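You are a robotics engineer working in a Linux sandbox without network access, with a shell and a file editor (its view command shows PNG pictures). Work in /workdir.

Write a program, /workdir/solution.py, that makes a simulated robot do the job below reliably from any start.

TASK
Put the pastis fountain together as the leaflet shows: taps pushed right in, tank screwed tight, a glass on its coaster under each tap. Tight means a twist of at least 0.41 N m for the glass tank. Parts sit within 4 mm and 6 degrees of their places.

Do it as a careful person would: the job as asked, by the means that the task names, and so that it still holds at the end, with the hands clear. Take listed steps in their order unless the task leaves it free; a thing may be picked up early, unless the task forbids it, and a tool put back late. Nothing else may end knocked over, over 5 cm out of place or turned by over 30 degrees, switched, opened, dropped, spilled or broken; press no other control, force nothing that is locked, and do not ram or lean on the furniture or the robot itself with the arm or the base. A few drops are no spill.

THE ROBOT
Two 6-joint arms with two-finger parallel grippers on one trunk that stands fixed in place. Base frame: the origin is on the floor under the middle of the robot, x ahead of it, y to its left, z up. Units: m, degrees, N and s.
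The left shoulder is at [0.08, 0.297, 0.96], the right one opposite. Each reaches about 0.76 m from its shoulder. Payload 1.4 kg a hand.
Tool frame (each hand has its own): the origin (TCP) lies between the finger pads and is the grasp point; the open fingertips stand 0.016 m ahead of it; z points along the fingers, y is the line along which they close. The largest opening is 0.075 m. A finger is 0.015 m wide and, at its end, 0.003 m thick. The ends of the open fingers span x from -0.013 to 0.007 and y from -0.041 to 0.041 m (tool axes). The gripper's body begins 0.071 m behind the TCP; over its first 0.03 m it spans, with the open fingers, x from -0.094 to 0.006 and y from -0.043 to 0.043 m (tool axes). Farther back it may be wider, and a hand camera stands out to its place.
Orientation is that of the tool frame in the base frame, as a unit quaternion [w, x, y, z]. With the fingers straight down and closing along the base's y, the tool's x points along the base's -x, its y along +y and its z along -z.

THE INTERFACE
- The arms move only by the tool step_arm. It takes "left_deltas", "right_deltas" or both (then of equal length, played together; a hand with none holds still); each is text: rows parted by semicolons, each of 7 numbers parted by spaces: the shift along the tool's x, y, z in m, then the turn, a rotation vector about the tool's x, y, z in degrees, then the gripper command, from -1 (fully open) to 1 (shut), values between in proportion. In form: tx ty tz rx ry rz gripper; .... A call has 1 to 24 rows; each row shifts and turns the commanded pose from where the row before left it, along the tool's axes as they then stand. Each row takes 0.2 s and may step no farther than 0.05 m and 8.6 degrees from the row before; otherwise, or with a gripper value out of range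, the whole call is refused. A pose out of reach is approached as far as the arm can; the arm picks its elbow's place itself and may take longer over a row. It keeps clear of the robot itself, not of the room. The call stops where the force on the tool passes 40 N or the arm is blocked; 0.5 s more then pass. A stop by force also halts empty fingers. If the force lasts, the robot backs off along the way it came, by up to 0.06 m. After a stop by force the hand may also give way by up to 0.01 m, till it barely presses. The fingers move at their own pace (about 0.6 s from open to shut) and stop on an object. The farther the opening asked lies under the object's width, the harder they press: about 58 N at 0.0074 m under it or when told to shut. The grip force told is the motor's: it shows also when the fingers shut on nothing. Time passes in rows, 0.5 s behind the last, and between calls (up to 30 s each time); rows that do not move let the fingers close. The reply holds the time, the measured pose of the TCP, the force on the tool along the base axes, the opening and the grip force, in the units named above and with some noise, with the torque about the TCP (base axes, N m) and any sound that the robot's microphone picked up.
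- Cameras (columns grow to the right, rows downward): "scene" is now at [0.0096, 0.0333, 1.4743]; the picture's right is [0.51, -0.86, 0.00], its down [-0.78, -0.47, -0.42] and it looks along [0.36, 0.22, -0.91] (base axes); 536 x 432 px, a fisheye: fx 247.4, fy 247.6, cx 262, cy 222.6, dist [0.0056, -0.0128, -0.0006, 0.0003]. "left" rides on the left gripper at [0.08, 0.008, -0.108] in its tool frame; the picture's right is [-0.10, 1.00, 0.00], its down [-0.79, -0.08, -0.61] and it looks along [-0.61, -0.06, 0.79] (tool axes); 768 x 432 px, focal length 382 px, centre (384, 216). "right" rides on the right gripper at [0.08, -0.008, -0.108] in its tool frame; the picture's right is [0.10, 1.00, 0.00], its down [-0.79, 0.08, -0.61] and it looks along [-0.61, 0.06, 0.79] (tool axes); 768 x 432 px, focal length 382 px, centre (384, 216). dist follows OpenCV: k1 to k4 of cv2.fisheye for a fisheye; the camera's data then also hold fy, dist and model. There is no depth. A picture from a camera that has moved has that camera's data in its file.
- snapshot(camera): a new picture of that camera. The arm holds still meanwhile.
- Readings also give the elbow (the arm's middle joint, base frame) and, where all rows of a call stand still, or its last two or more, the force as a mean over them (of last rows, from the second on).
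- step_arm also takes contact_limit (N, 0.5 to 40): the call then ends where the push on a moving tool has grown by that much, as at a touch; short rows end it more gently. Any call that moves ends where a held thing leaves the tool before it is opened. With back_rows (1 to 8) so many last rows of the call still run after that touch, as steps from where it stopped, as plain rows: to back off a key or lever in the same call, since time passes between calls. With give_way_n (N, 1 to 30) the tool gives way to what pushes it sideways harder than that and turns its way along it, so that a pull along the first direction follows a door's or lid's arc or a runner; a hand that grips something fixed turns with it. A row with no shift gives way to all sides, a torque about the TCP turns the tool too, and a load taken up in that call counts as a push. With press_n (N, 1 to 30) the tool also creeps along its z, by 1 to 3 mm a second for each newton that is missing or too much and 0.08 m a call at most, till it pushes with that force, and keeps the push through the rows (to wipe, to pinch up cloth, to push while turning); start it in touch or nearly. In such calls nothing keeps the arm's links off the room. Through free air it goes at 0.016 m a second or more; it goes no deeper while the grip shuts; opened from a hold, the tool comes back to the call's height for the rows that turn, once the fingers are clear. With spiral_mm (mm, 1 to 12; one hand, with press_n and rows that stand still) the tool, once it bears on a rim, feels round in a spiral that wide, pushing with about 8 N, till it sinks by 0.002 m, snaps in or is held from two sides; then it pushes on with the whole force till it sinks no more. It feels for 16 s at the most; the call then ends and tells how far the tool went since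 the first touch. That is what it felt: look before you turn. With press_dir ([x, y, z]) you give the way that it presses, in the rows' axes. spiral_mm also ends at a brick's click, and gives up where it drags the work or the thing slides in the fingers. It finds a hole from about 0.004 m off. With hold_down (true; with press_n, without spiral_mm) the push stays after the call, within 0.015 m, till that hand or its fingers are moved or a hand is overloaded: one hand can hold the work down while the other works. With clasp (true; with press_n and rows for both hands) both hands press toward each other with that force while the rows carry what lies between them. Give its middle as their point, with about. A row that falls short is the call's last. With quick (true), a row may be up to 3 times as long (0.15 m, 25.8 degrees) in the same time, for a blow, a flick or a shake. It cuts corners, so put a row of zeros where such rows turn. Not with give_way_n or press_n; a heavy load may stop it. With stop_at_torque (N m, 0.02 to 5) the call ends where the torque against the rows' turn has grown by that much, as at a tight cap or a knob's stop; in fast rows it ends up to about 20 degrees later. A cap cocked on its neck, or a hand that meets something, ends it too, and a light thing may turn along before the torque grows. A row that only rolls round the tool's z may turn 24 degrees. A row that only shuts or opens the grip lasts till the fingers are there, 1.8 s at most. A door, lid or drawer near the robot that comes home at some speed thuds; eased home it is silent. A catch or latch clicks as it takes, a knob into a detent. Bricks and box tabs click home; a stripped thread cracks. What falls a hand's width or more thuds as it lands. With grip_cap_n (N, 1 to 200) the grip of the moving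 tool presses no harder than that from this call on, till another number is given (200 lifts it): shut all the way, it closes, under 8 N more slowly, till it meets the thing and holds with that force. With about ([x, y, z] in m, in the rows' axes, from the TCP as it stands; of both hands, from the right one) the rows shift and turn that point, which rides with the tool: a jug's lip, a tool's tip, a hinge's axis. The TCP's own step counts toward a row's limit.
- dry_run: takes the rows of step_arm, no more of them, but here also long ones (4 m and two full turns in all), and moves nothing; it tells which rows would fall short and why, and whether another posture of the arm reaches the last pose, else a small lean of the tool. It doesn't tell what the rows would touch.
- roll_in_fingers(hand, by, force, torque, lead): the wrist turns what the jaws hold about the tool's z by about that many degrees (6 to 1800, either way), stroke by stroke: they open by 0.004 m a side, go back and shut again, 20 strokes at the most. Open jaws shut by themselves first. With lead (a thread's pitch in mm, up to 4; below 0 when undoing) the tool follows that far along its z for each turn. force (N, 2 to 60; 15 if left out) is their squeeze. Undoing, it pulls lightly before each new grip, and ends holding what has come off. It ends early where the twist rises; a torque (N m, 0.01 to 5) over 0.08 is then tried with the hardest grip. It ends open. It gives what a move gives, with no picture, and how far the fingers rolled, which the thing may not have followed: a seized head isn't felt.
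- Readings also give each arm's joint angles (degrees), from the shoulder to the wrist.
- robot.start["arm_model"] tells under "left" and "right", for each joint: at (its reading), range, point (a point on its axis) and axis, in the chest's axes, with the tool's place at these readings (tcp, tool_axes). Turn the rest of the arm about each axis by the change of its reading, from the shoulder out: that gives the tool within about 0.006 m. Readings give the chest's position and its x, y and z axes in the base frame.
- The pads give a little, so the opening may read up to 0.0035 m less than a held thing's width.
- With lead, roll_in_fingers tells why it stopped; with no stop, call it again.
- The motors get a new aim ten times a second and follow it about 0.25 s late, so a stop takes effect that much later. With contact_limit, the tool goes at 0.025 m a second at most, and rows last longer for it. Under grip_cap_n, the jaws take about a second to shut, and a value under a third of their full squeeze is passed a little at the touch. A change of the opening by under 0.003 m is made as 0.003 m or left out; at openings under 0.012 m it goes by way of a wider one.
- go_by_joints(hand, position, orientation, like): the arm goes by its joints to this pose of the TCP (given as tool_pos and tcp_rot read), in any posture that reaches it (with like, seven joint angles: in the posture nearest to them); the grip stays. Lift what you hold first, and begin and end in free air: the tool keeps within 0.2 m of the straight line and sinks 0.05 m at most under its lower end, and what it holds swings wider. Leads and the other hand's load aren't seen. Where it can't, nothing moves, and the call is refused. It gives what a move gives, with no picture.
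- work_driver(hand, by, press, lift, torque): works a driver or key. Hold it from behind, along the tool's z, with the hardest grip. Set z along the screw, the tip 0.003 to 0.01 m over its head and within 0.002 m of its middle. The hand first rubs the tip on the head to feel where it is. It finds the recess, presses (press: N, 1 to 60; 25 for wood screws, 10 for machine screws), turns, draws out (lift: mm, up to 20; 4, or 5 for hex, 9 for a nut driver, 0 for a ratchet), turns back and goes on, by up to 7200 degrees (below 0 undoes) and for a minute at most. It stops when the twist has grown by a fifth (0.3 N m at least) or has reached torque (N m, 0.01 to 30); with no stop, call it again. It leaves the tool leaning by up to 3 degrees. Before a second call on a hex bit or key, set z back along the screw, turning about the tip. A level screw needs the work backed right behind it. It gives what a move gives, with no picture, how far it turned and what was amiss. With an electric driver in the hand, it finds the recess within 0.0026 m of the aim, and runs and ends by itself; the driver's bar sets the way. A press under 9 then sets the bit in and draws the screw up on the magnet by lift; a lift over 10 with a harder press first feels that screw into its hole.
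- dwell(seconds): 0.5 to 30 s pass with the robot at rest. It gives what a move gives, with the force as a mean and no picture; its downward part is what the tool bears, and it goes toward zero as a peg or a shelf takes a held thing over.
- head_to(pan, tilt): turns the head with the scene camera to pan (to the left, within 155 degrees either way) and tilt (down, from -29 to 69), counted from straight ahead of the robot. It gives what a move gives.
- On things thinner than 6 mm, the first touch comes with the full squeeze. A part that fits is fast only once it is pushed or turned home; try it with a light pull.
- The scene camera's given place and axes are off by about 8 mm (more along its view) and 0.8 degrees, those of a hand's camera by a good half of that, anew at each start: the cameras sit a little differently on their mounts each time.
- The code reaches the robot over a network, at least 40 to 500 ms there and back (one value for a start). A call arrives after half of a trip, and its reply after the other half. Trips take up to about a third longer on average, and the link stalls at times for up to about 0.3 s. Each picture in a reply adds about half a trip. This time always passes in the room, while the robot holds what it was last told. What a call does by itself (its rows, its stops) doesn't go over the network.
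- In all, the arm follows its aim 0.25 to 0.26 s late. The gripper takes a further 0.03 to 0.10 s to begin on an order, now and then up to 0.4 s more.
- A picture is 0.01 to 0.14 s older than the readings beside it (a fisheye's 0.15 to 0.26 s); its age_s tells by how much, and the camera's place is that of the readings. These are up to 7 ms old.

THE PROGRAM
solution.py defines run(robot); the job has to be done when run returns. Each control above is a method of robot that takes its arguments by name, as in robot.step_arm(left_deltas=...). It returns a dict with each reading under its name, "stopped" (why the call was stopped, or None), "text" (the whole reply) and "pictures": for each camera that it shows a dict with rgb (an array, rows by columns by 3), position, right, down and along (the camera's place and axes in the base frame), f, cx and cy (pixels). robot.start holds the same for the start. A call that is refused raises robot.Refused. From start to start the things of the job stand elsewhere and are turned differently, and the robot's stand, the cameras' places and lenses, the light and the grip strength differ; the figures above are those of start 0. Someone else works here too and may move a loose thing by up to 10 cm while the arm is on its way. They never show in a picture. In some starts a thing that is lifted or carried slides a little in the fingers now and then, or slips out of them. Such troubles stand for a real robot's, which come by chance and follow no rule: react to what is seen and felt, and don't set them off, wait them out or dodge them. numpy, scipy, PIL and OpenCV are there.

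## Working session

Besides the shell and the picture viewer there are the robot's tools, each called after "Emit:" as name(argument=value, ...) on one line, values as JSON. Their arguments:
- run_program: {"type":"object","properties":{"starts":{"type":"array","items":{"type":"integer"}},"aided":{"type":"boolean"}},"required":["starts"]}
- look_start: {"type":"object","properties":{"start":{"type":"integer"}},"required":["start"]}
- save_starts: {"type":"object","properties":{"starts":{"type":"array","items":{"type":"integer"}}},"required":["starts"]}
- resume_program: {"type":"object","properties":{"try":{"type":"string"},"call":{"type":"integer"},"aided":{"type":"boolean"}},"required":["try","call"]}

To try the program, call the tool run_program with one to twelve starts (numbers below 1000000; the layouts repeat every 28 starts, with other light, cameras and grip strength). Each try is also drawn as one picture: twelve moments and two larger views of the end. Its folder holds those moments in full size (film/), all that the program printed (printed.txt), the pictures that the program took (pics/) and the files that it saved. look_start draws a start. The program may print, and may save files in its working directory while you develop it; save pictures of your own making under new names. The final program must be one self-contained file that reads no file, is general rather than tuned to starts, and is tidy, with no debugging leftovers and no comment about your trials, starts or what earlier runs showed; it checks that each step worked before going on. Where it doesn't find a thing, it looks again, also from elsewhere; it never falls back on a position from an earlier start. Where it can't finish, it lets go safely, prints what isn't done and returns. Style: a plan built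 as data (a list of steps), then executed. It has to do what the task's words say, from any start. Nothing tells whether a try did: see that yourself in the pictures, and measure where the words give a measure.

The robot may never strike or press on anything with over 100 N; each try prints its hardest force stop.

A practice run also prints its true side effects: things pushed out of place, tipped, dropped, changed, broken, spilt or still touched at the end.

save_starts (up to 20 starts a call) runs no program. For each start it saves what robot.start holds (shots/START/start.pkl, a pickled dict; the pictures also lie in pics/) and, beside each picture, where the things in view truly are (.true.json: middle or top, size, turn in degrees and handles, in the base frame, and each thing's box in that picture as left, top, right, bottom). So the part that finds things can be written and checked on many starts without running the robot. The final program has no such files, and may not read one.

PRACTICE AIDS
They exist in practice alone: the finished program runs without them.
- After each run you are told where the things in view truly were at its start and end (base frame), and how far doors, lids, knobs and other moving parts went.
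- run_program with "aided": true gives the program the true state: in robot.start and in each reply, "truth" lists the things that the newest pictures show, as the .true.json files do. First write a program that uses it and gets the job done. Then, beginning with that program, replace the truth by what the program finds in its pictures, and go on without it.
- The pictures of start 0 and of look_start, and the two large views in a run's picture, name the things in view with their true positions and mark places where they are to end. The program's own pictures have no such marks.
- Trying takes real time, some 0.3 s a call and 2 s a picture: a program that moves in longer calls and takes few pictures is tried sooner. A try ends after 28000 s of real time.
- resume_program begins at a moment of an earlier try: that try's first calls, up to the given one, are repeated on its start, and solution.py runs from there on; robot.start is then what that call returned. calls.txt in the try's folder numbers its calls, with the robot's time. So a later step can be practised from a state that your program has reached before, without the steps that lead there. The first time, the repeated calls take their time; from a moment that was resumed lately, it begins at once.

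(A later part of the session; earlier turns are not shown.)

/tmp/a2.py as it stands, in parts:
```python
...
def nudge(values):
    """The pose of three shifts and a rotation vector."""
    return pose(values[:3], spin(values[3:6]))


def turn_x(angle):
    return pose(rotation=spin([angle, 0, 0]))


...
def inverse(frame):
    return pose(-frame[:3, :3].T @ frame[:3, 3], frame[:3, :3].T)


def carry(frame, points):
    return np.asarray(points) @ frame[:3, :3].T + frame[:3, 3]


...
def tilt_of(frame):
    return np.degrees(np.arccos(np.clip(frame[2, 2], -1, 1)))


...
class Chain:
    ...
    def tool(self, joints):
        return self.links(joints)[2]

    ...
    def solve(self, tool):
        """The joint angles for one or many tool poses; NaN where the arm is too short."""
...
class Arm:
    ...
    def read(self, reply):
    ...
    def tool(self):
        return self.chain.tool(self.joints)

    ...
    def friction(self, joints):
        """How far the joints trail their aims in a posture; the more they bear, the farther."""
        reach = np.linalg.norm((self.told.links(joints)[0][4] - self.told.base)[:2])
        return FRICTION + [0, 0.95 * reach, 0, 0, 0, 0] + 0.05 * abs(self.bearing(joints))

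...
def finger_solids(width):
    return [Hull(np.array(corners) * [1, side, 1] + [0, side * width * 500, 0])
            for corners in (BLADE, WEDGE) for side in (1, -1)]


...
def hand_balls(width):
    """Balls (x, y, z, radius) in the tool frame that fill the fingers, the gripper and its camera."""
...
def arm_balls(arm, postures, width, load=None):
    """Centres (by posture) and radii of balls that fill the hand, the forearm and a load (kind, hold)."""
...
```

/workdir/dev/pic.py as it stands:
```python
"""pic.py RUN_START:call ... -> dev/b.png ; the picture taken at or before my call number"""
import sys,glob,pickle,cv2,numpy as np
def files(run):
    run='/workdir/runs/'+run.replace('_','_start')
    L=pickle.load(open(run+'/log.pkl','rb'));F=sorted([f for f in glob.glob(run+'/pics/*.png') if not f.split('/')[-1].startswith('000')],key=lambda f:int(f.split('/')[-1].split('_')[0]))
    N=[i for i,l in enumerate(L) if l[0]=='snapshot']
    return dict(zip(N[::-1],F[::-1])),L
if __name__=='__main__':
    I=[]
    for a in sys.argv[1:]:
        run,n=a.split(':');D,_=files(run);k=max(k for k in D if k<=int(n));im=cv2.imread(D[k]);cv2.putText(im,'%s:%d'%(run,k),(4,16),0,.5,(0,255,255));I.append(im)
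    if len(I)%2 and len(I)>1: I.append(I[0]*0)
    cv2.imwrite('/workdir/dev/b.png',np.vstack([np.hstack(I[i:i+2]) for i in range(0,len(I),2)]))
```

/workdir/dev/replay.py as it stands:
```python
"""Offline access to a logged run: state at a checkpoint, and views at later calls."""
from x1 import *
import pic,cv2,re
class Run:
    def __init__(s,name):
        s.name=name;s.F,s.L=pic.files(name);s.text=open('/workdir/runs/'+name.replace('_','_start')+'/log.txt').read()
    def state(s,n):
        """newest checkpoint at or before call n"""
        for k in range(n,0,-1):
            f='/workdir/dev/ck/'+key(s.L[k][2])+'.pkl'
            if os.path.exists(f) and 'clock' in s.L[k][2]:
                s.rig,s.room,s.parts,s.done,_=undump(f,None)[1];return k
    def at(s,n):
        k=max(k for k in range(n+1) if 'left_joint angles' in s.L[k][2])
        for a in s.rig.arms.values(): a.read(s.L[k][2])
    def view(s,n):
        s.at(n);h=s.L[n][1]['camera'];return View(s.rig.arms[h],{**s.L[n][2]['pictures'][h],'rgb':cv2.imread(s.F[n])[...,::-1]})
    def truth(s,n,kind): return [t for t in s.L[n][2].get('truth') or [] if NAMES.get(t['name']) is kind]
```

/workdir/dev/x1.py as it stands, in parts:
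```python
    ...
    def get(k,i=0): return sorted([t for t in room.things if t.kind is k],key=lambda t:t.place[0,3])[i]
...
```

View /workdir/dev/b.png

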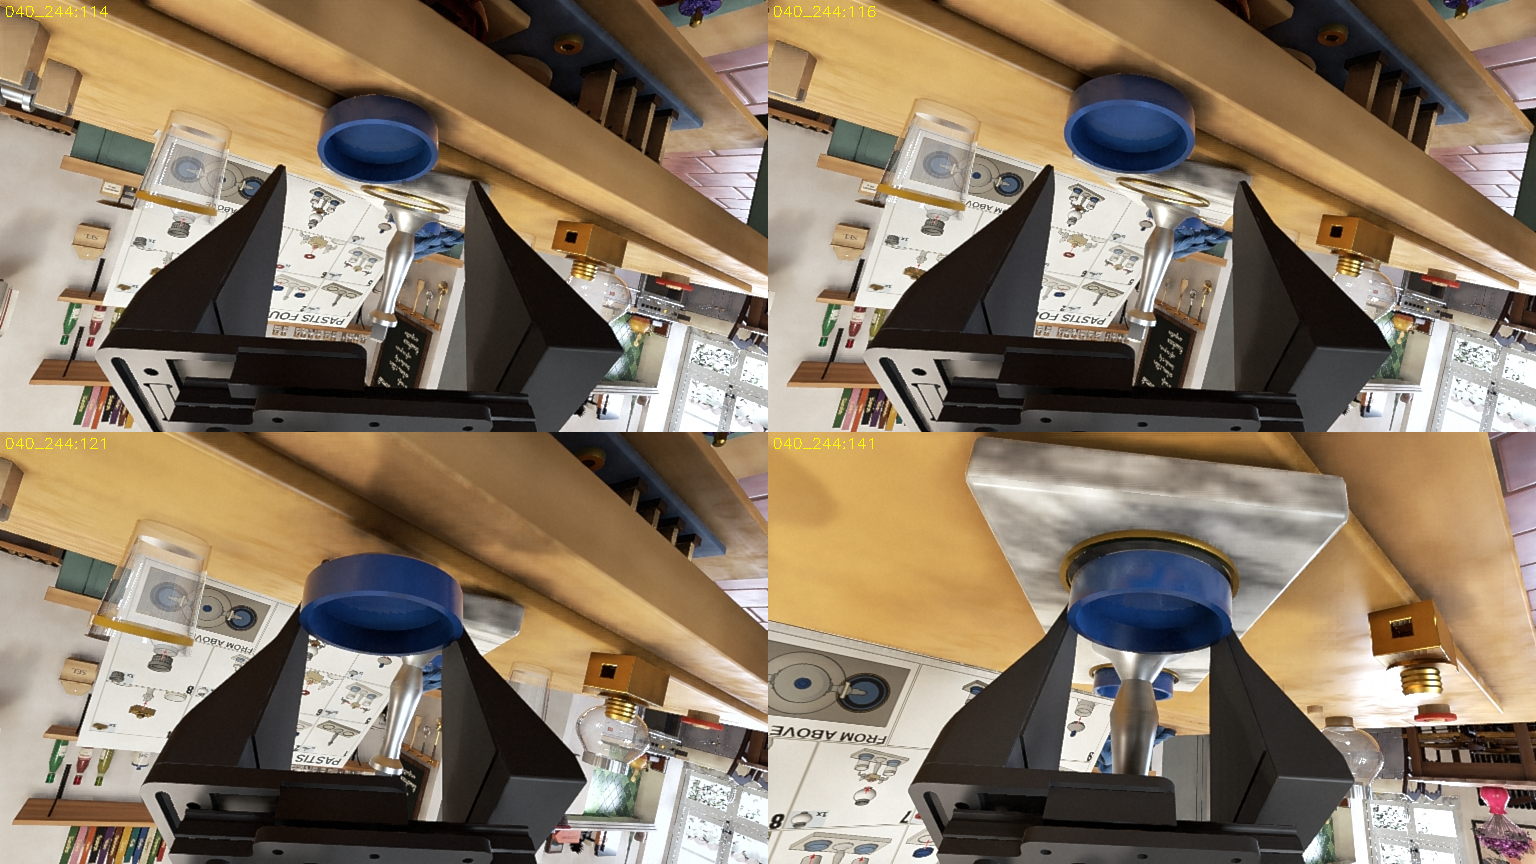

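```bash
cd /workdir/dev; cat > t47.py <<'E'
from replay import *
R=Run('040_244');R.state(111)
for n in (106,133,135,141,163,300,320):
    R.at(n);h='left' if n<110 else 'right';a=R.rig.arms[h];r=R.L[max(k for k in range(n+1) if 'left_force' in R.L[k][2])][2]
    foot=R.parts['foot'];T=inverse(foot.place)@a.tool
    tips=np.vstack([carry(T,s.corners) for s in finger_solids(a.width)])
    c,rad=arm_balls(a,a.joints[None],a.width)
    g=[(round(1000*(gap(t.solids,c[0])-rad).min(),1),t.kind.name,int((gap(t.solids,c[0])-rad).argmin())) for t in R.room.things if t.kind is not COASTER]
    print(n,h,'tcp in foot',(T[:3,3]*1000).round(1),'lean',round(tilt_of(T@turn_x(180)),1),'lowest',(tips[tips[:,2].argmin()]*1000).round(1),sorted(g)[:3],r[h+'_force'],r[h+'_wrist_torque'],a.joints.round())
print(len(hand_balls(.056)))
E
python3 t47.py
```

```text
106 left tcp in foot [71.7  2.6 39.9] lean 19.2 lowest [84.7 29.5 26.1] [(np.float64(3.5), 'foot', 0), (np.float64(59.1), 'glass', 30), (np.float64(72.0), 'block', 90)] [-1.4, 0.2, -0.7] [-0.04, 0.01, -0.01] [15. 61. 57. 45. 98. 21.]
133 right tcp in foot [-62.7   3.1  44.6] lean 34.2 lowest [-61.7  32.7  30.5] [(np.float64(8.9), 'foot', 0), (np.float64(68.2), 'block', 19), (np.float64(80.7), 'glass', 64)] [1.6, 0.7, 2.7] [-0.02, 0.12, 0.03] [43. 54. 75. 17. 91.  6.]
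135 right tcp in foot [-62.4   3.4  45.4] lean 34.6 lowest [-61.3  32.9  31.2] [(np.float64(9.7), 'foot', 0), (np.float64(67.9), 'block', 19), (np.float64(81.2), 'glass', 64)] [3.0, 3.4, 0.6] [0.02, 0.03, 0.06] [43. 54. 75. 16. 91.  6.]
141 right tcp in foot [-66.2   1.   44.9] lean 34.8 lowest [-64.9  30.7  31. ] [(np.float64(9.0), 'foot', 0), (np.float64(71.8), 'block', 20), (np.float64(78.6), 'glass', 65)] [-1.8, -1.9, -0.9] [0.04, -0.05, -0.02] [43. 53. 77. 15. 91.  6.]
163 right tcp in foot [-68.    1.1  45.1] lean 34.2 lowest [-66.9  30.8  31.1] [(np.float64(9.1), 'foot', 0), (np.float64(71.8), 'block', 20), (np.float64(78.5), 'glass', 65)] [-0.7, -0.6, -0.7] [0.04, -0.06, 0.03] [43. 53. 77. 16. 91.  6.]
300 right tcp in foot [-68.1   2.7  45. ] lean 32.3 lowest [-67.5  32.4  31.2] [(np.float64(9.1), 'foot', 0), (np.float64(71.3), 'block', 19), (np.float64(80.0), 'glass', 65)] [-1.2, -1.3, -0.2] [0.01, -0.07, -0.07] [43. 55. 74. 20. 91.  6.]
320 right tcp in foot [-67.8   0.3  45. ] lean 31.6 lowest [-67.2  30.   31. ] [(np.float64(8.9), 'foot', 0), (np.float64(71.1), 'block', 20), (np.float64(77.8), 'glass', 65)] [-0.6, -0.7, 0.3] [0.02, -0.02, -0.05] [43. 55. 72. 21. 91.  6.]
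94
```

View /workdir/runs/040_start244/film/06_358s.png

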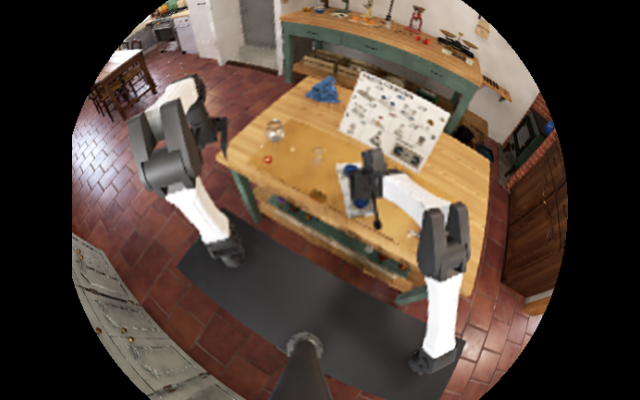

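```bash
cd /workdir/dev; cat > t48.py <<'E'
from replay import *
R=Run('040_244')
for n in (132,134,138,139,140): print(n,R.L[n][0],R.L[n][1],'\n',R.L[n][2]['text'][:420],'\n')
for t in R.L[141][2]['truth']: print(t['name'],t['centre'],t['yaw'],t['tilt'])
a=cv2.imread(R.F[141])[0:300,230:530];b=cv2.imread(R.F[106])[0:300,230:530]
cv2.imwrite('b.png',cv2.resize(np.hstack([a,b]),None,fx=2.6,fy=2.6,interpolation=cv2.INTER_CUBIC))
E
python3 t48.py
```

```text
132 step_arm {'right_deltas': '-0.008105 -0.003127 -0.006500 0.242647 -0.948089 0.047067 1.000000;0.009921 0.002788 0.006186 -0.089029 1.175171 -0.165011 1.000000;-0.000267 0.000741 0.000927 -0.071458 -0.261972 0.036246 1.000000'} 
 clock: 226.0
left_tool_pos: [0.2404, 0.4985, 0.9737]
left_tcp_rot: [0.041, -0.352, 0.935, 0.025]
left_force: [0.6, 0.0, 0.2]
left_wrist_torque: [0.07, 0.0, 0.03]
left_gripper_width: 0.0749
left_finger_force: 0.0
left_joint angles: [-46.6, 3.6, 0.0, 101.6, 69.3, 90.5, -5.3]
left_elbow: [0.0849, 0.3269, 1.2231]
right_tool_pos: [0.4668, 0.0862, 0.7814]
right_tcp_rot: [0.27, -0.304, 0.907, 0.114]
right_force: [1.6, 0.7,  

134 step_arm {'right_deltas': '-0.015603 -0.002535 -0.012606 -0.055501 -2.015329 0.232481 1.000000;0.004959 0.003300 -0.000040 -0.160417 0.528870 -0.163524 1.000000;0.000564 0.000696 0.000357 -0.060575 -0.166098 0.026065 1.000000'} 
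 clock: 227.9
left_tool_pos: [0.2404, 0.4985, 0.9737]
left_tcp_rot: [0.041, -0.352, 0.935, 0.025]
left_force: [0.3, 1.0, -0.3]
left_wrist_torque: [0.07, -0.01, 0.04]
left_gripper_width: 0.0749
left_finger_force: 0.0
left_joint angles: [-46.6, 3.6, 0.0, 101.6, 69.3, 90.5, -5.3]
left_elbow: [0.0849, 0.3269, 1.2231]
right_tool_pos: [0.4669, 0.0866, 0.7822]
right_tcp_rot: [0.274, -0.302, 0.906, 0.113]
right_force: [3.0, 3 

138 step_arm {'right_deltas': '-0.000249 -0.003897 0.004684 0.291363 -0.216084 0.203075 1.000000;0.004182 0.000041 -0.000131 -0.060275 0.724169 0.011846 1.000000;0.002928 0.000028 -0.000055 -0.042195 0.506926 0.008304 1.000000;-0.004770 0.001897 -0.005129 -0.550719 -0.529754 0.016777 1.000000'} 
 clock: 232.2
left_tool_pos: [0.2403, 0.4985, 0.9737]
left_tcp_rot: [0.041, -0.352, 0.935, 0.025]
left_force: [0.1, 0.4, -0.3]
left_wrist_torque: [0.04, -0.01, 0.04]
left_gripper_width: 0.0749
left_finger_force: 0.0
left_joint angles: [-46.6, 3.6, 0.0, 101.6, 69.3, 90.5, -5.3]
left_elbow: [0.0849, 0.3269, 1.2231]
right_tool_pos: [0.4653, 0.0829, 0.7829]
right_tcp_rot: [0.275, -0.301, 0.906, 0.118]
right_force: [5.2, 6 

139 step_arm {'right_deltas': '0.002170 -0.001664 0.002941 0.206385 0.205849 0.017085 1.000000;0.002186 -0.001656 0.002939 0.205800 0.206331 0.016824 1.000000;0.002202 -0.001648 0.002936 0.205213 0.206813 0.016561 1.000000'} 
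 clock: 233.4
left_tool_pos: [0.2403, 0.4985, 0.9737]
left_tcp_rot: [0.041, -0.352, 0.935, 0.025]
left_force: [-0.5, 0.2, 0.4]
left_wrist_torque: [0.03, 0.0, 0.03]
left_gripper_width: 0.0749
left_finger_force: 0.0
left_joint angles: [-46.6, 3.6, 0.0, 101.6, 69.3, 90.5, -5.3]
left_elbow: [0.0849, 0.3269, 1.2231]
right_tool_pos: [0.4652, 0.0821, 0.7814]
right_tcp_rot: [0.274, -0.3, 0.906, 0.116]
right_force: [0.9, 1.4,  

140 step_arm {'right_deltas': '-0.004455 0.000247 -0.001212 -0.033416 -0.739076 0.027310 1.000000;-0.004469 0.000248 -0.001203 -0.033390 -0.739070 0.027755 1.000000;-0.004483 0.000249 -0.001194 -0.033366 -0.739064 0.028199 1.000000'} 
 clock: 234.7
left_tool_pos: [0.2403, 0.4984, 0.9737]
left_tcp_rot: [0.041, -0.352, 0.935, 0.025]
left_force: [1.0, 0.4, 0.1]
left_wrist_torque: [0.07, -0.02, 0.03]
left_gripper_width: 0.0749
left_finger_force: 0.0
left_joint angles: [-46.6, 3.6, 0.0, 101.6, 69.3, 90.5, -5.4]
left_elbow: [0.0849, 0.3269, 1.2231]
right_tool_pos: [0.4654, 0.0823, 0.7818]
right_tcp_rot: [0.275, -0.3, 0.906, 0.117]
right_force: [-1.8, -1. 

fountain foot [0.516, 0.121, 0.811] -141.0 0
blue coaster [0.572, 0.167, 0.767] 144.0 0
blue coaster [0.459, 0.076, 0.771] -11.0 2
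pastis glass [0.552, 0.307, 0.779] -90.0 0
pastis glass [0.552, -0.057, 0.779] -90.0 0
tap block [0.409, 0.223, 0.762] -92.0 0
little tap [0.452, -0.158, 0.771] -90.0 0
rubber seal [0.452, 0.485, 0.754] -90.0 0
glass tank [0.566, 0.528, 0.792] -49.0 0
yellow parts board [0.567, 0.125, 0.749] -90.0 0
pastis fountain leaflet [0.866, 0.115, 0.863] -94.0 0
```

View /workdir/dev/b.png

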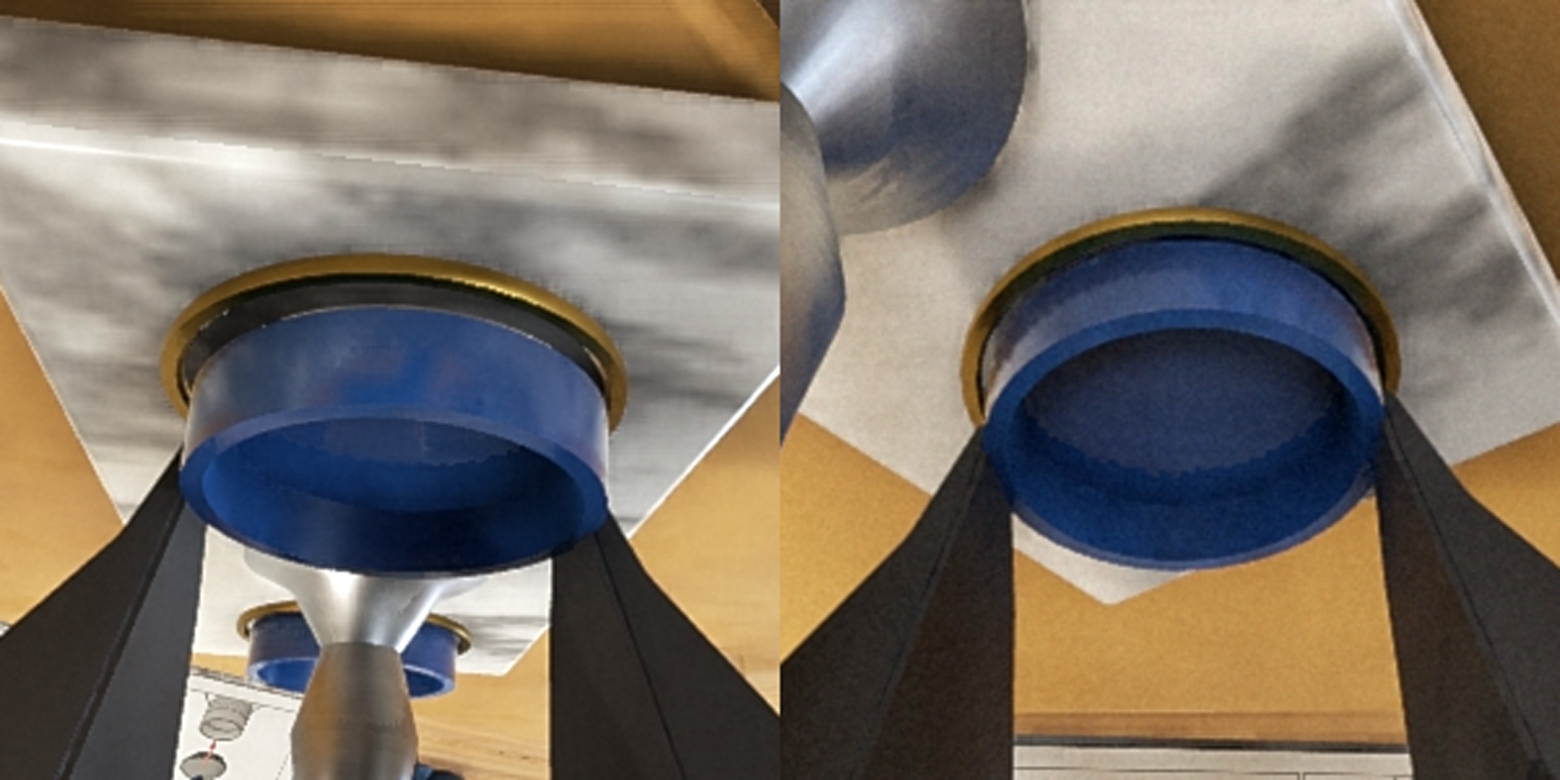

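```bash
cd /workdir/dev; cat > t48.py <<'E'
from replay import *
R=Run('040_244');R.state(111);a=R.rig.arms['right']
for n in list(range(124,141))+list(range(146,164)):
    r=R.L[n][2]
    if 'right_force' in r: R.at(n);print(n,(a.tool[:3,3]*1000).round(1),r['right_force'],r['right_wrist_torque'],a.joints.round(1),R.L[n][1].keys()-{'right_deltas'}, re.findall(r'(?m)^(?!left|right|chest|head|clock).+',r['text']))
E
python3 t48.py; ls ../runs/040_start244/; python3 - <<'E'
import cv2,numpy as np
f='/workdir/runs/040_start244/film/'
import glob
cv2.imwrite('/workdir/dev/b.png',np.hstack([cv2.resize(cv2.imread(g)[100:300,280:520],None,fx=3,fy=3,interpolation=cv2.INTER_CUBIC) for g in (f+'05_259s.png',f+'08_677s.png')]))
E
```

```text
124 [464.6  82.4 789.9] [-6.5, -6.6, 0.9] [-0.04, -0.06, 0.05] [43.2 53.8 74.1 19.  91.1  6. ] set() []
126 [465.4  82.7 788.9] [-2.0, -1.5, 2.2] [-0.02, -0.01, 0.01] [43.2 54.  74.  18.8 91.1  5.9] set() []
128 [464.3  82.4 784.8] [1.6, -0.3, 0.0] [-0.04, 0.0, -0.02] [43.2 54.3 74.3 18.3 91.1  5.9] set() []
130 [465.1  84.6 783.5] [1.7, 0.5, 1.8] [0.02, 0.09, 0.04] [43.4 54.5 74.5 17.4 91.2  5.9] set() []
132 [465.7  85.6 783.3] [1.6, 0.7, 2.7] [-0.02, 0.12, 0.03] [43.4 54.5 74.7 16.7 91.1  6. ] set() []
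134 [465.7  86.  784.1] [3.0, 3.4, 0.6] [0.02, 0.03, 0.06] [43.5 54.2 75.2 16.2 91.4  6.1] set() []
136 [463.7  84.5 784.2] [3.2, 2.7, -0.2] [0.04, 0.02, 0.0] [43.5 53.4 76.8 15.  91.3  6.2] set() []
138 [464.3  82.4 784.7] [5.2, 6.2, -1.3] [0.03, 0.0, -0.08] [43.2 53.  77.5 14.6 90.9  6.1] set() []
139 [464.1  81.5 783.3] [0.9, 1.4, 1.8] [0.03, 0.01, 0.0] [43.1 53.2 77.5 14.7 91.   6.1] set() []
140 [464.3  81.7 783.7] [-1.8, -1.9, -0.9] [0.04, -0.05, -0.02] [43.1 53.2 77.4 14.7 91.   6.2] set() []
146 [465.2  81.8 789.8] [0.0, 1.0, 1.9] [-0.08, 0.02, -0.02] [43.1 53.7 74.2 18.9 91.   6.1] set() []
148 [464.7  81.  784. ] [-2.9, -1.9, 1.1] [-0.01, 0.02, -0.01] [43.1 54.4 74.2 18.6 91.   6.1] set() []
150 [465.4  81.8 783.2] [-2.7, -2.9, 2.3] [-0.01, 0.05, -0.02] [43.1 54.6 74.2 18.2 91.   6.1] set() []
152 [466.5  82.8 783.5] [-1.6, -1.9, 1.6] [-0.03, 0.01, -0.02] [43.1 54.6 74.2 17.8 91.   6.1] set() []
154 [467.   83.3 783.1] [0.4, 1.2, 2.7] [-0.03, 0.06, 0.0] [43.  54.6 74.3 17.4 90.8  6.1] set() []
156 [467.   83.8 783.9] [4.2, 4.0, 0.5] [-0.04, -0.01, -0.02] [43.  53.8 76.2 15.2 90.8  6.1] set() []
158 [465.3  80.4 784.1] [3.1, 3.7, -0.6] [0.06, -0.02, -0.04] [42.9 53.1 77.4 14.9 90.8  6.1] set() []
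160 [463.5  79.6 783.4] [-4.1, -2.8, 0.8] [0.06, -0.06, -0.01] [43.  53.2 77.1 15.7 90.8  6.1] set() []
161 [463.   79.9 783.5] [0.6, 0.5, 0.7] [0.01, 0.05, -0.01] [43.  53.2 77.1 15.7 90.8  6.1] set() []
162 [462.9  80.7 783.8] [-0.7, -0.6, -0.7] [0.04, -0.06, 0.03] [43.1 53.2 77.1 15.7 90.8  6.1] set() []
calls.txt
film
film.png
fit
log.pkl
log.txt
pics
printed.txt
solution.py
survey.pkl
```

View /workdir/runs/040_start244/film.png

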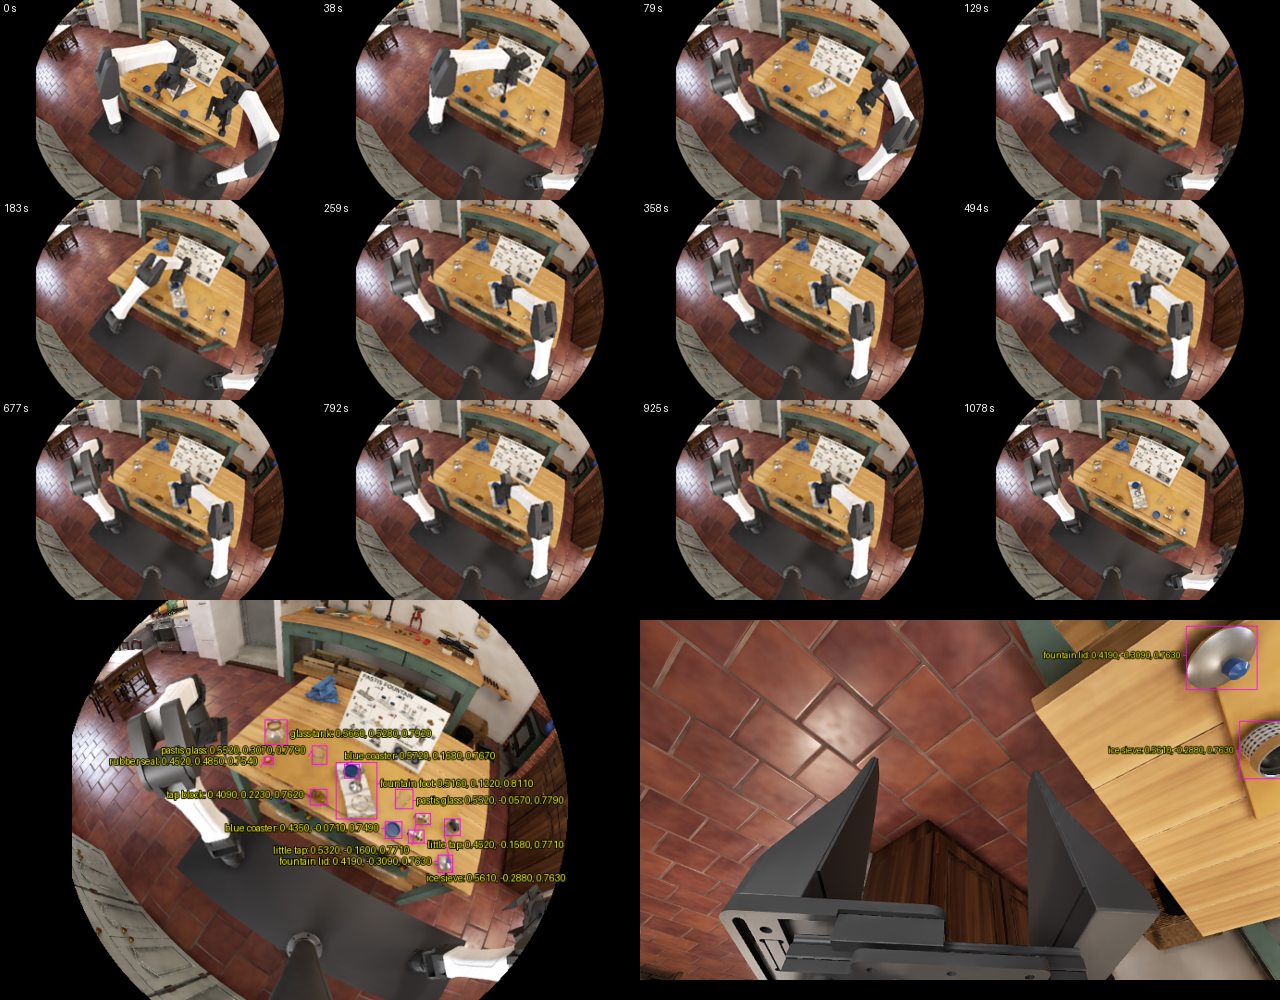

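```bash
cd /workdir; python3 - <<'E'
import glob,re
for d in sorted(glob.glob('runs/0[234]*_start*/log.txt')):
    t=open(d).read()
    for blk in re.split(r'\n(?=\d+ STEP )',t)[1:]:
        if re.match(r'\d+ STEP \w+ coaster',blk) and blk.count('  approach')>1 and '244' not in d:
            print(d[5:17],re.findall(r'take coaster (\w+ grip \d lean \S+).*(tilt \d+)',blk))
            L=blk.split('\n')
            for i,l in enumerate(L):
                if '  approach' in l:
                    nx=[x for x in L[i:i+6] if 'offset out' in x]
                    print('    ',l.strip(),'|',nx[0].strip() if nx else '')
E
grep -A3 "  approach" runs/040_start244/log.txt | grep "offset out" | awk '{print $1,$4,$6,$10,$11,$12,$14}' | tr '\n' ';'
```

```text
028_start115 [('left grip 0 lean 10', 'tilt 23')]
     100   approach 4 [0.8 1.5 -0.0] | 104    offset out 1.6 aside 3.5 turn 0.6 true [2.0 -2.0 2.5] tilt 0/0
     114   approach 4 [-1.0 1.4 0.0] | 119    offset out 1.5 aside 3.6 turn 0.6 true [2.0 -3.0 2.5] tilt 0/0
     133   approach 6 [-2.2 2.9 0.0] | 137    offset out 3.9 aside 3.3 turn 1.3 true [2.0 -2.0 4.5] tilt 1/0
     147   approach 4 [-1.2 1.9 -0.0] | 151    offset out 2.4 aside 2.2 turn 0.1 true [1.0 2.0 3.5] tilt 0/0
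     161   approach 4 [-1.4 1.0 0.0] | 165    offset out 1.9 aside 2.0 turn 0.3 true [-1.0 -1.0 2.5] tilt 0/0
029_start200 [('left grip 0 lean 20', 'tilt 1')]
     85   approach 4 [-1.4 1.8 0.0] | 89    offset out 2.9 aside 2.5 turn 0.3 true [2.0 -0.7 4.5] tilt 0/0
     99   approach 4 [-0.9 0.5 0.0] | 103    offset out 2.0 aside 2.0 turn 0.6 true [1.0 -0.7 2.5] tilt 1/0
029_start206 [('left grip 0 lean 10', 'tilt 1')]
     100   approach 4 [-0.1 -0.1 0.0] | 104    offset out 1.4 aside 5.0 turn 1.2 true [2.8 -1.3 2.5] tilt 1/0
     112   approach 3 [1.4 0.3 -0.0] | 116    offset out 1.7 aside 1.7 turn 0.1 true [-0.2 0.7 2.5] tilt 0/0
032_start210 [('left grip 0 lean 20', 'tilt 1')]
     142   approach 6 [-3.3 2.9 0.1] | 146    offset out 3.7 aside 1.4 turn 0.6 true [-1.1 -0.3 4.5] tilt 0/0
     156   approach 4 [-0.9 2.0 0.0] | 160    offset out 4.5 aside 1.6 turn 0.7 true [0.9 -1.3 5.5] tilt 0/0
     172   approach 5 [-2.0 3.9 0.0] | 177    offset out 4.0 aside 0.6 turn 0.5 true [-1.1 0.7 4.5] tilt 0/0
     189   approach 5 [-2.1 2.9 0.0] | 194    offset out 0.4 aside 1.2 turn 0.4 true [-1.1 0.7 1.5] tilt 0/0
037_start226 [('left grip 0 lean 10', 'tilt 2')]
     102   approach 4 [-0.5 0.9 0.0] | 106    offset out 4.3 aside 3.5 turn 0.6 true [3.1 -0.5 5.5] tilt 1/0
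     118   approach 5 [-0.9 1.5 0.0] | 122    offset out -0.2 aside 0.8 turn 0.2 true [0.1 0.5 0.5] tilt 0/0
039_start250 [('left grip 0 lean 10', 'tilt 1')]
     103   approach 5 [-0.5 1.2 0.0] | 107    offset out 0.8 aside 2.3 turn 0.5 true [1.7 0.0 1.5] tilt 0/0
     119   approach 5 [-1.5 0.5 0.0] | 123    offset out 0.8 aside 0.9 turn 0.3 true [-1.3 0.0 1.5] tilt 0/0
040_start249 [('left grip 0 lean 20', 'tilt 1')]
     82   approach 4 [0.1 -0.3 -0.0] | 88    offset out 3.0 aside 1.7 turn 0.5 true [1.0 -0.9 3.5] tilt 0/0
     96   approach 3 [0.7 0.7 -0.0] | 100    offset out -0.4 aside 0.1 turn 0.3 true [-1.0 0.1 0.5] tilt 0/0
040_start252 [('left grip 0 lean 20', 'tilt 1')]
     103   approach 5 [0.1 0.2 -0.0] | 108    offset out 2.1 aside 3.1 turn 1.0 true [-3.7 1.3 2.5] tilt 1/0
     122   approach 6 [-3.8 -0.3 0.1] | 126    offset out 3.3 aside 2.5 turn 0.2 true [-2.7 1.3 4.5] tilt 0/0
     138   approach 5 [-1.0 0.4 0.0] | 142    offset out 0.5 aside 1.2 turn 0.2 true [-1.7 1.3 1.5] tilt 0/0
106 -0.1 1.0 [0.0 0.7 0.5] 1/0;141 4.5 1.2 [-1.0 0.3 4.5] 2/0;163 4.6 2.6 [-2.0 -1.7 5.5] 1/0;183 4.4 0.7 [1.0 1.3 4.5] 2/0;205 5.1 3.7 [-3.0 -0.7 5.5] 1/0;222 2.6 5.2 [-0.0 -5.7 2.5] 0/0;243 4.8 2.1 [-2.0 -0.7 5.5] 1/0;263 4.7 3.5 [-2.0 -3.7 5.5] 2/0;283 4.7 1.4 [1.0 -1.7 5.5] 1/0;323 4.8 2.6 [-2.0 -1.7 5.5] 1/0;339 4.8 2.1 [2.0 1.3 5.5] 1/0;355 4.8 0.8 [-1.0 -0.7 5.5] 1/0;371 4.6 2.1 [2.0 -0.7 5.5] 1/0;430 4.8 3.1 [1.0 -3.7 5.5] 1/0;448 4.6 3.0 [2.0 1.3 5.5] 1/0;466 4.6 0.5 [-0.0 -0.7 5.5] 1/0;482 5.2 0.4 [-0.0 0.3 5.5] 1/0;498 4.6 1.7 [-1.0 -0.7 5.5] 1/0;514 6.3 2.1 [2.0 -1.7 6.5] 0/0;530 4.7 2.4 [-0.0 2.3 5.5] 1/0;546 4.6 1.0 [-0.0 -1.7 5.5] 1/0;564 4.7 1.5 [2.0 0.3 5.5] 1/0;582 4.8 1.6 [-0.0 -1.7 5.5] 0/0;603 4.5 0.5 [1.0 -0.7 4.5] 2/0;619 4.6 1.1 [1.0 0.3 5.5] 1/0;639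 4.9 2.9 [-2.0 -0.7 5.5] 1/0;655 4.7 2.1 [2.0 -1.7 5.5] 1/0;675 4.7 2.1 [-2.0 0.3 5.5] 1/0;691 4.8 1.5 [-1.0 -1.7 5.5] 0/0;714 4.7 2.3 [2.0 -1.7 5.5] 2/0;732 6.2 1.4 [1.0 1.3 6.5] 1/0;770 4.5 0.2 [-0.0 -0.7 4.5] 2/0;786 4.7 1.6 [-1.0 -0.7 5.5] 1/0;804 3.8 3.2 [1.0 -3.7 4.5] 1/0;826 4.9 2.4 [-2.0 0.3 5.5] 0/0;846 4.7 5.9 [-3.0 -4.7 5.5] 1/0;868 4.8 1.7 [-0.0 -1.7 5.5] 1/0;886 5.2 0.8 [-0.0 -0.7 5.5] 0/0;943 4.6 2.4 [-2.0 -0.7 5.5] 2/0;963 3.9 3.0 [1.0 -2.7 4.5] 2/0;979 4.8 3.9 [2.0 3.3 5.5] 1/0;1001 4.6 3.6 [-1.0 -3.7 5.5] 1/0;1020 4.4 2.1 [2.0 1.3 4.5] 2/0;
```

```bash
cd /workdir/dev; cat > t48.py <<'E'
from replay import *
import sys
def lags(name,n0,n1,h,show):
    R=Run(name);k=R.state(n0);a=R.rig.arms[h];aim=a.aim
    for n in range(k+1,n1):
        c,kw,r=R.L[n][:3]
        if c=='step_arm' and h+'_deltas' in kw:
            for row in kw[h+'_deltas'].split(';'): aim=aim@nudge(np.array(row.split(),float)[:6])
            R.at(n)
            if n>=show: 
                t=[x for x in R.L[n+1][2].get('truth') or [] if x['name']=='blue coaster' and np.linalg.norm(np.array(x['centre'])-a.tool[:3,3])<.04]
                print(n,'lag',(a.told.solve(aim)-a.joints).round(1),'aim-tool',((aim-a.told.tool(a.joints))[:3,3]*1000).round(1),'z %.1f'%(a.tool[2,3]*1000),t and t[0]['centre'])
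    print('friction',a.friction(a.joints).round(2),'sag',a.sag.round(2))
lags('040_244',111,164,'right',120)
lags('040_244',111,224,'right',208)
lags('032_210',125,195,'left',130)
E
python3 t48.py
```

```text
120 lag [-0.1 -1.  -0.4  0.2  0.2  0.1] aim-tool [3.9 3.2 9.3] z 784.8 [0.392, 0.013, 0.771]
122 lag [-0.2  1.  -0.8  0.1 -0.3 -0.3] aim-tool [ 1.9 -0.2 -5. ] z 801.1 [0.454, 0.066, 0.79]
124 lag [ 0.1  1.1 -1.3 -0.2 -0.2  0.5] aim-tool [ 2.4  4.6 -2.4] z 789.9 [0.462, 0.075, 0.778]
126 lag [ 0.1  1.1 -0.4  0.  -0.2  0.4] aim-tool [-2.5  0.5 -8.5] z 788.9 [0.462, 0.075, 0.777]
128 lag [ 0.4  1.   0.3 -0.6 -0.1  0.3] aim-tool [ -5.1   1.6 -10.4] z 784.8 [0.462, 0.075, 0.773]
130 lag [ 0.4  1.2  0.4 -0.4 -0.1  0.4] aim-tool [ -6.9   0.3 -13.2] z 783.5 [0.462, 0.077, 0.772]
132 lag [ 0.5  1.2  0.6 -0.2  0.1  0.3] aim-tool [ -8.3  -0.9 -14.4] z 783.3 [0.463, 0.078, 0.772]
134 lag [ 0.5 -0.9  1.5 -0.3 -0.3  0.3] aim-tool [-7.3  0.7  0.5] z 784.1 [0.463, 0.078, 0.772]
136 lag [ 0.4 -0.7  0.8  0.9 -0.1  0.2] aim-tool [-7.6 -1.2  0.5] z 784.2 [0.461, 0.077, 0.772]
138 lag [ 0.3 -0.4  0.4  1.7 -0.4  0.2] aim-tool [-8.5 -1.7 -0.8] z 784.7 [0.459, 0.076, 0.771]
139 lag [ 0.   0.9  0.1  1.1 -0.1  0. ] aim-tool [ -6.2  -4.8 -10.6] z 783.3 [0.459, 0.076, 0.771]
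140 lag [ 0.   0.2 -0.3 -0.1  0.  -0.1] aim-tool [ 0.7  0.8 -0.6] z 783.7 [0.459, 0.076, 0.771]
142 lag [-0.3  1.2 -1.7  1.1 -0.1  0. ] aim-tool [ 3.  -0.8 -3.5] z 795.9 [0.46, 0.077, 0.784]
144 lag [-0.1  1.4 -0.7  0.1 -0.   0. ] aim-tool [ 0.3 -0.9 -9. ] z 793.6 [0.46, 0.077, 0.78]
146 lag [-0.3  1.2 -0.1 -0.3 -0.1  0. ] aim-tool [  0.6  -3.2 -10. ] z 789.8 [0.46, 0.076, 0.778]
148 lag [-0.3  1.1 -0.6 -0.6 -0.1 -0. ] aim-tool [ 3.6 -0.5 -5.9] z 784.0 [0.459, 0.076, 0.772]
150 lag [-0.1  1.5 -0.6 -0.8 -0.  -0. ] aim-tool [ 1.8  0.6 -9.5] z 783.2 [0.46, 0.076, 0.772]
152 lag [-0.3  1.6 -0.5 -0.6 -0.1 -0.1] aim-tool [  2.2  -2.2 -11.4] z 783.5 [0.461, 0.077, 0.772]
154 lag [-0.3  1.1  0.7 -0.5  0.1 -0.1] aim-tool [ -2.   -6.3 -13.8] z 783.1 [0.462, 0.078, 0.772]
156 lag [-0.1 -0.2 -0.2  1.2  0.1 -0.1] aim-tool [-1.3 -3.2  1. ] z 783.9 [0.462, 0.078, 0.771]
158 lag [-0.2 -0.4  0.   1.8  0.1 -0.1] aim-tool [-2.5 -5.9  0.4] z 784.1 [0.46, 0.076, 0.771]
160 lag [-0.1  1.4 -1.2  1.2  0.2 -0.1] aim-tool [-0.7 -2.1 -8.2] z 783.4 [0.458, 0.074, 0.772]
161 lag [-0.   1.  -0.   1.3  0.   0. ] aim-tool [ -5.7  -5.7 -11.4] z 783.5 [0.458, 0.074, 0.772]
162 lag [-0.   0.2 -0.4  0.2  0.   0. ] aim-tool [ 1.2  0.4 -0. ] z 783.8 [0.458, 0.074, 0.772]
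friction [0.24 0.83 0.56 0.42 0.44 0.42] sag [ 0.12  0.1  -0.29  0.08  0.05  0.12]
208 lag [-0.4  1.1 -0.4 -0.3 -0.5 -0.1] aim-tool [ 1.9 -1.2 -7.1] z 791.9 [0.46, 0.078, 0.78]
210 lag [-0.4  1.2  0.1 -0.4 -0.2 -0.3] aim-tool [  0.7  -4.3 -10.6] z 788.7 [0.461, 0.076, 0.777]
212 lag [-0.4  1.1  0.1 -0.4 -0.2 -0.2] aim-tool [  0.3  -3.9 -10.1] z 784.8 [0.462, 0.075, 0.773]
214 lag [-0.1  1.5 -0.  -0.4 -0.1 -0.2] aim-tool [ -1.8  -2.4 -13. ] z 783.4 [0.462, 0.075, 0.772]
216 lag [-0.   1.5  0.2 -0.8 -0.2 -0.2] aim-tool [ -2.4  -1.9 -14.3] z 783.3 [0.462, 0.075, 0.772]
218 lag [ 0.   1.4  0.3 -0.7 -0.1 -0.1] aim-tool [ -3.   -2.1 -13.9] z 782.8 [0.46, 0.072, 0.769]
219 lag [-0.   1.  -0.2  0.4 -0.1  0. ] aim-tool [-2.9 -2.9 -9. ] z 780.9 [0.46, 0.072, 0.769]
220 lag [-0.  1. -0.  1.  0.  0.] aim-tool [ -4.9  -5.2 -10.7] z 780.9 [0.46, 0.071, 0.769]
221 lag [ 0.1  0.3 -0.4  0.   0.   0. ] aim-tool [ 0.5  1.4 -0.4] z 781.5 [0.46, 0.071, 0.769]
223 lag [ 0.2 -1.1 -0.9  0.1  0.  -0.1] aim-tool [ 4.2  6.7 15.6] z 792.8 [0.461, 0.073, 0.779]
friction [0.24 0.85 0.56 0.42 0.44 0.42] sag [ 0.12  0.1  -0.29  0.08  0.05  0.12]
131 lag [-0.2  2.4  0.6 -0.1  0.7 -0.4] aim-tool [ -6.8   7.9 -24.8] z 801.4 [0.565, 0.082, 0.785]
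133 lag [-0.1  2.4  0.9  0.3  0.7 -0. ] aim-tool [-10.1   8.4 -27. ] z 797.9 [0.567, 0.081, 0.782]
135 lag [-0.3  1.3  0.9  0.4  0.6 -0.4] aim-tool [ -6.9   9.  -16.9] z 792.1 [0.566, 0.082, 0.775]
137 lag [-0.2  2.1  1.2  0.1  0.6  0.1] aim-tool [-10.4   8.5 -25. ] z 788.8 [0.567, 0.085, 0.773]
139 lag [ 0.   1.3  1.6 -0.2  0.   0.2] aim-tool [-10.8   4.3 -20.4] z 789.5 [0.567, 0.084, 0.773]
141 lag [-0.   0.2  1.   0.6  0.   0.1] aim-tool [-7.2  3.8 -7.2] z 785.1 [0.564, 0.085, 0.768]
143 lag [ 0.2 -0.   1.3  0.1  0.5  0.2] aim-tool [-6.9  2.5 -6.9] z 785.1 [0.563, 0.084, 0.769]
144 lag [0.  2.1 0.1 1.1 0.1 0.3] aim-tool [-10.6   4.8 -20.7] z 785.0 [0.564, 0.083, 0.771]
145 lag [-0.   1.3  0.2  0.7 -0.2  0.3] aim-tool [ -7.5   2.8 -14.3] z 787.6 [0.564, 0.083, 0.771]
147 lag [ 0.   0.1 -0.1  0.9  0.6  0.5] aim-tool [-2.4  2.3 -1.2] z 802.5 [0.565, 0.082, 0.785]
149 lag [0.1 1.  0.6 0.4 0.7 0.3] aim-tool [ -6.9   3.5 -12.7] z 796.2 [0.565, 0.082, 0.78]
151 lag [-0.1  2.1  0.7  0.4  0.5  0.3] aim-tool [ -9.6   7.4 -23.8] z 794.4 [0.566, 0.082, 0.778]
153 lag [-0.3  1.3  0.8  0.4  0.6  0.2] aim-tool [ -6.8   8.4 -16.4] z 790.9 [0.565, 0.082, 0.774]
155 lag [-0.3  1.2  0.3  0.7  0.5  0.2] aim-tool [ -6.1   7.1 -13.8] z 784.8 [0.564, 0.083, 0.768]
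157 lag [-0.3  2.3 -0.3  1.   0.2  0.2] aim-tool [ -7.5   6.9 -20.3] z 784.2 [0.563, 0.084, 0.768]
158 lag [-0.1  2.1  0.3  1.2 -0.   0.3] aim-tool [-11.5   5.8 -21.6] z 784.2 [0.566, 0.082, 0.772]
159 lag [-0.   1.4  0.6  0.6 -0.1  0.3] aim-tool [ -9.2   4.1 -17.1] z 788.7 [0.566, 0.082, 0.772]
161 lag [ 0.1  0.3 -0.4  1.3  0.6  0.4] aim-tool [-3.1  2.2 -1.3] z 802.0 [0.565, 0.082, 0.784]
163 lag [-0.   2.   0.7  0.5  0.7  0.4] aim-tool [ -9.8   6.6 -22.5] z 797.9 [0.566, 0.081, 0.782]
165 lag [-0.1  1.3  0.4  0.7  0.7  0.3] aim-tool [ -6.9   5.9 -14.3] z 792.0 [0.563, 0.082, 0.774]
167 lag [-0.2  2.3 -0.6  1.   0.8  0.3] aim-tool [ -5.5   6.5 -18.7] z 789.7 [0.563, 0.082, 0.774]
169 lag [-0.3  2.   0.5  0.4  0.6  0.1] aim-tool [ -7.4   8.3 -21.4] z 788.9 [0.57, 0.08, 0.773]
171 lag [-0.4  0.1  1.3  0.3  0.7  0.2] aim-tool [-5.4  8.3 -8. ] z 784.3 [0.564, 0.083, 0.767]
173 lag [-0.4  0.3  0.6  1.2  0.6  0. ] aim-tool [-6.1  8.4 -7.2] z 784.1 [0.564, 0.084, 0.769]
174 lag [-0.2  1.7  1.3  0.3 -0.   0.3] aim-tool [-11.8   7.2 -22.3] z 784.5 [0.563, 0.084, 0.769]
175 lag [-0.   2.1  0.4  1.3 -0.1  0.2] aim-tool [-12.5   5.6 -22.1] z 784.7 [0.564, 0.084, 0.771]
176 lag [-0.   1.2  0.9  0.2 -0.2  0.3] aim-tool [ -8.7   3.5 -16.1] z 788.0 [0.564, 0.084, 0.771]
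178 lag [ 0.1 -0.2  0.5  0.7  0.6  0.4] aim-tool [-4.5  2.1 -1.6] z 801.6 [0.566, 0.08, 0.784]
180 lag [-0.2 -0.1  1.5 -0.1  0.6  0.2] aim-tool [-5.   5.9 -6.5] z 795.8 [0.563, 0.082, 0.779]
182 lag [-0.3  0.1  1.   0.3  0.5  0.2] aim-tool [-4.7  6.6 -6.9] z 792.3 [0.562, 0.083, 0.774]
184 lag [-0.3  0.3  0.8  0.4  0.6  0.1] aim-tool [-4.6  6.8 -7.7] z 790.8 [0.564, 0.083, 0.774]
186 lag [-0.2  1.9  1.1  0.5  0.1  0.1] aim-tool [-11.7   7.4 -23.2] z 785.3 [0.565, 0.083, 0.77]
188 lag [-0.3  0.3  1.2  0.3  0.2  0.1] aim-tool [-6.8  6.5 -9.5] z 784.3 [0.564, 0.084, 0.767]
190 lag [-0.4  0.5  0.4  1.4 -0.1 -0.1] aim-tool [-7.5  7.  -8.8] z 784.5 [0.564, 0.084, 0.767]
191 lag [-0.3  2.   0.4  1.6 -0.2  0.3] aim-tool [-13.    8.  -21.9] z 783.0 [0.564, 0.084, 0.767]
192 lag [-0.   2.1  0.5  1.4 -0.2  0.2] aim-tool [-14.3   6.  -23.4] z 783.0 [0.564, 0.084, 0.768]
193 lag [ 0.   1.3  0.4  0.4 -0.1  0.4] aim-tool [ -7.7   2.7 -14.9] z 783.9 [0.564, 0.084, 0.768]
friction [0.24 0.85 0.56 0.42 0.44 0.42] sag [ 0.04  1.49 -1.27  1.42  0.56  0.3 ]
```

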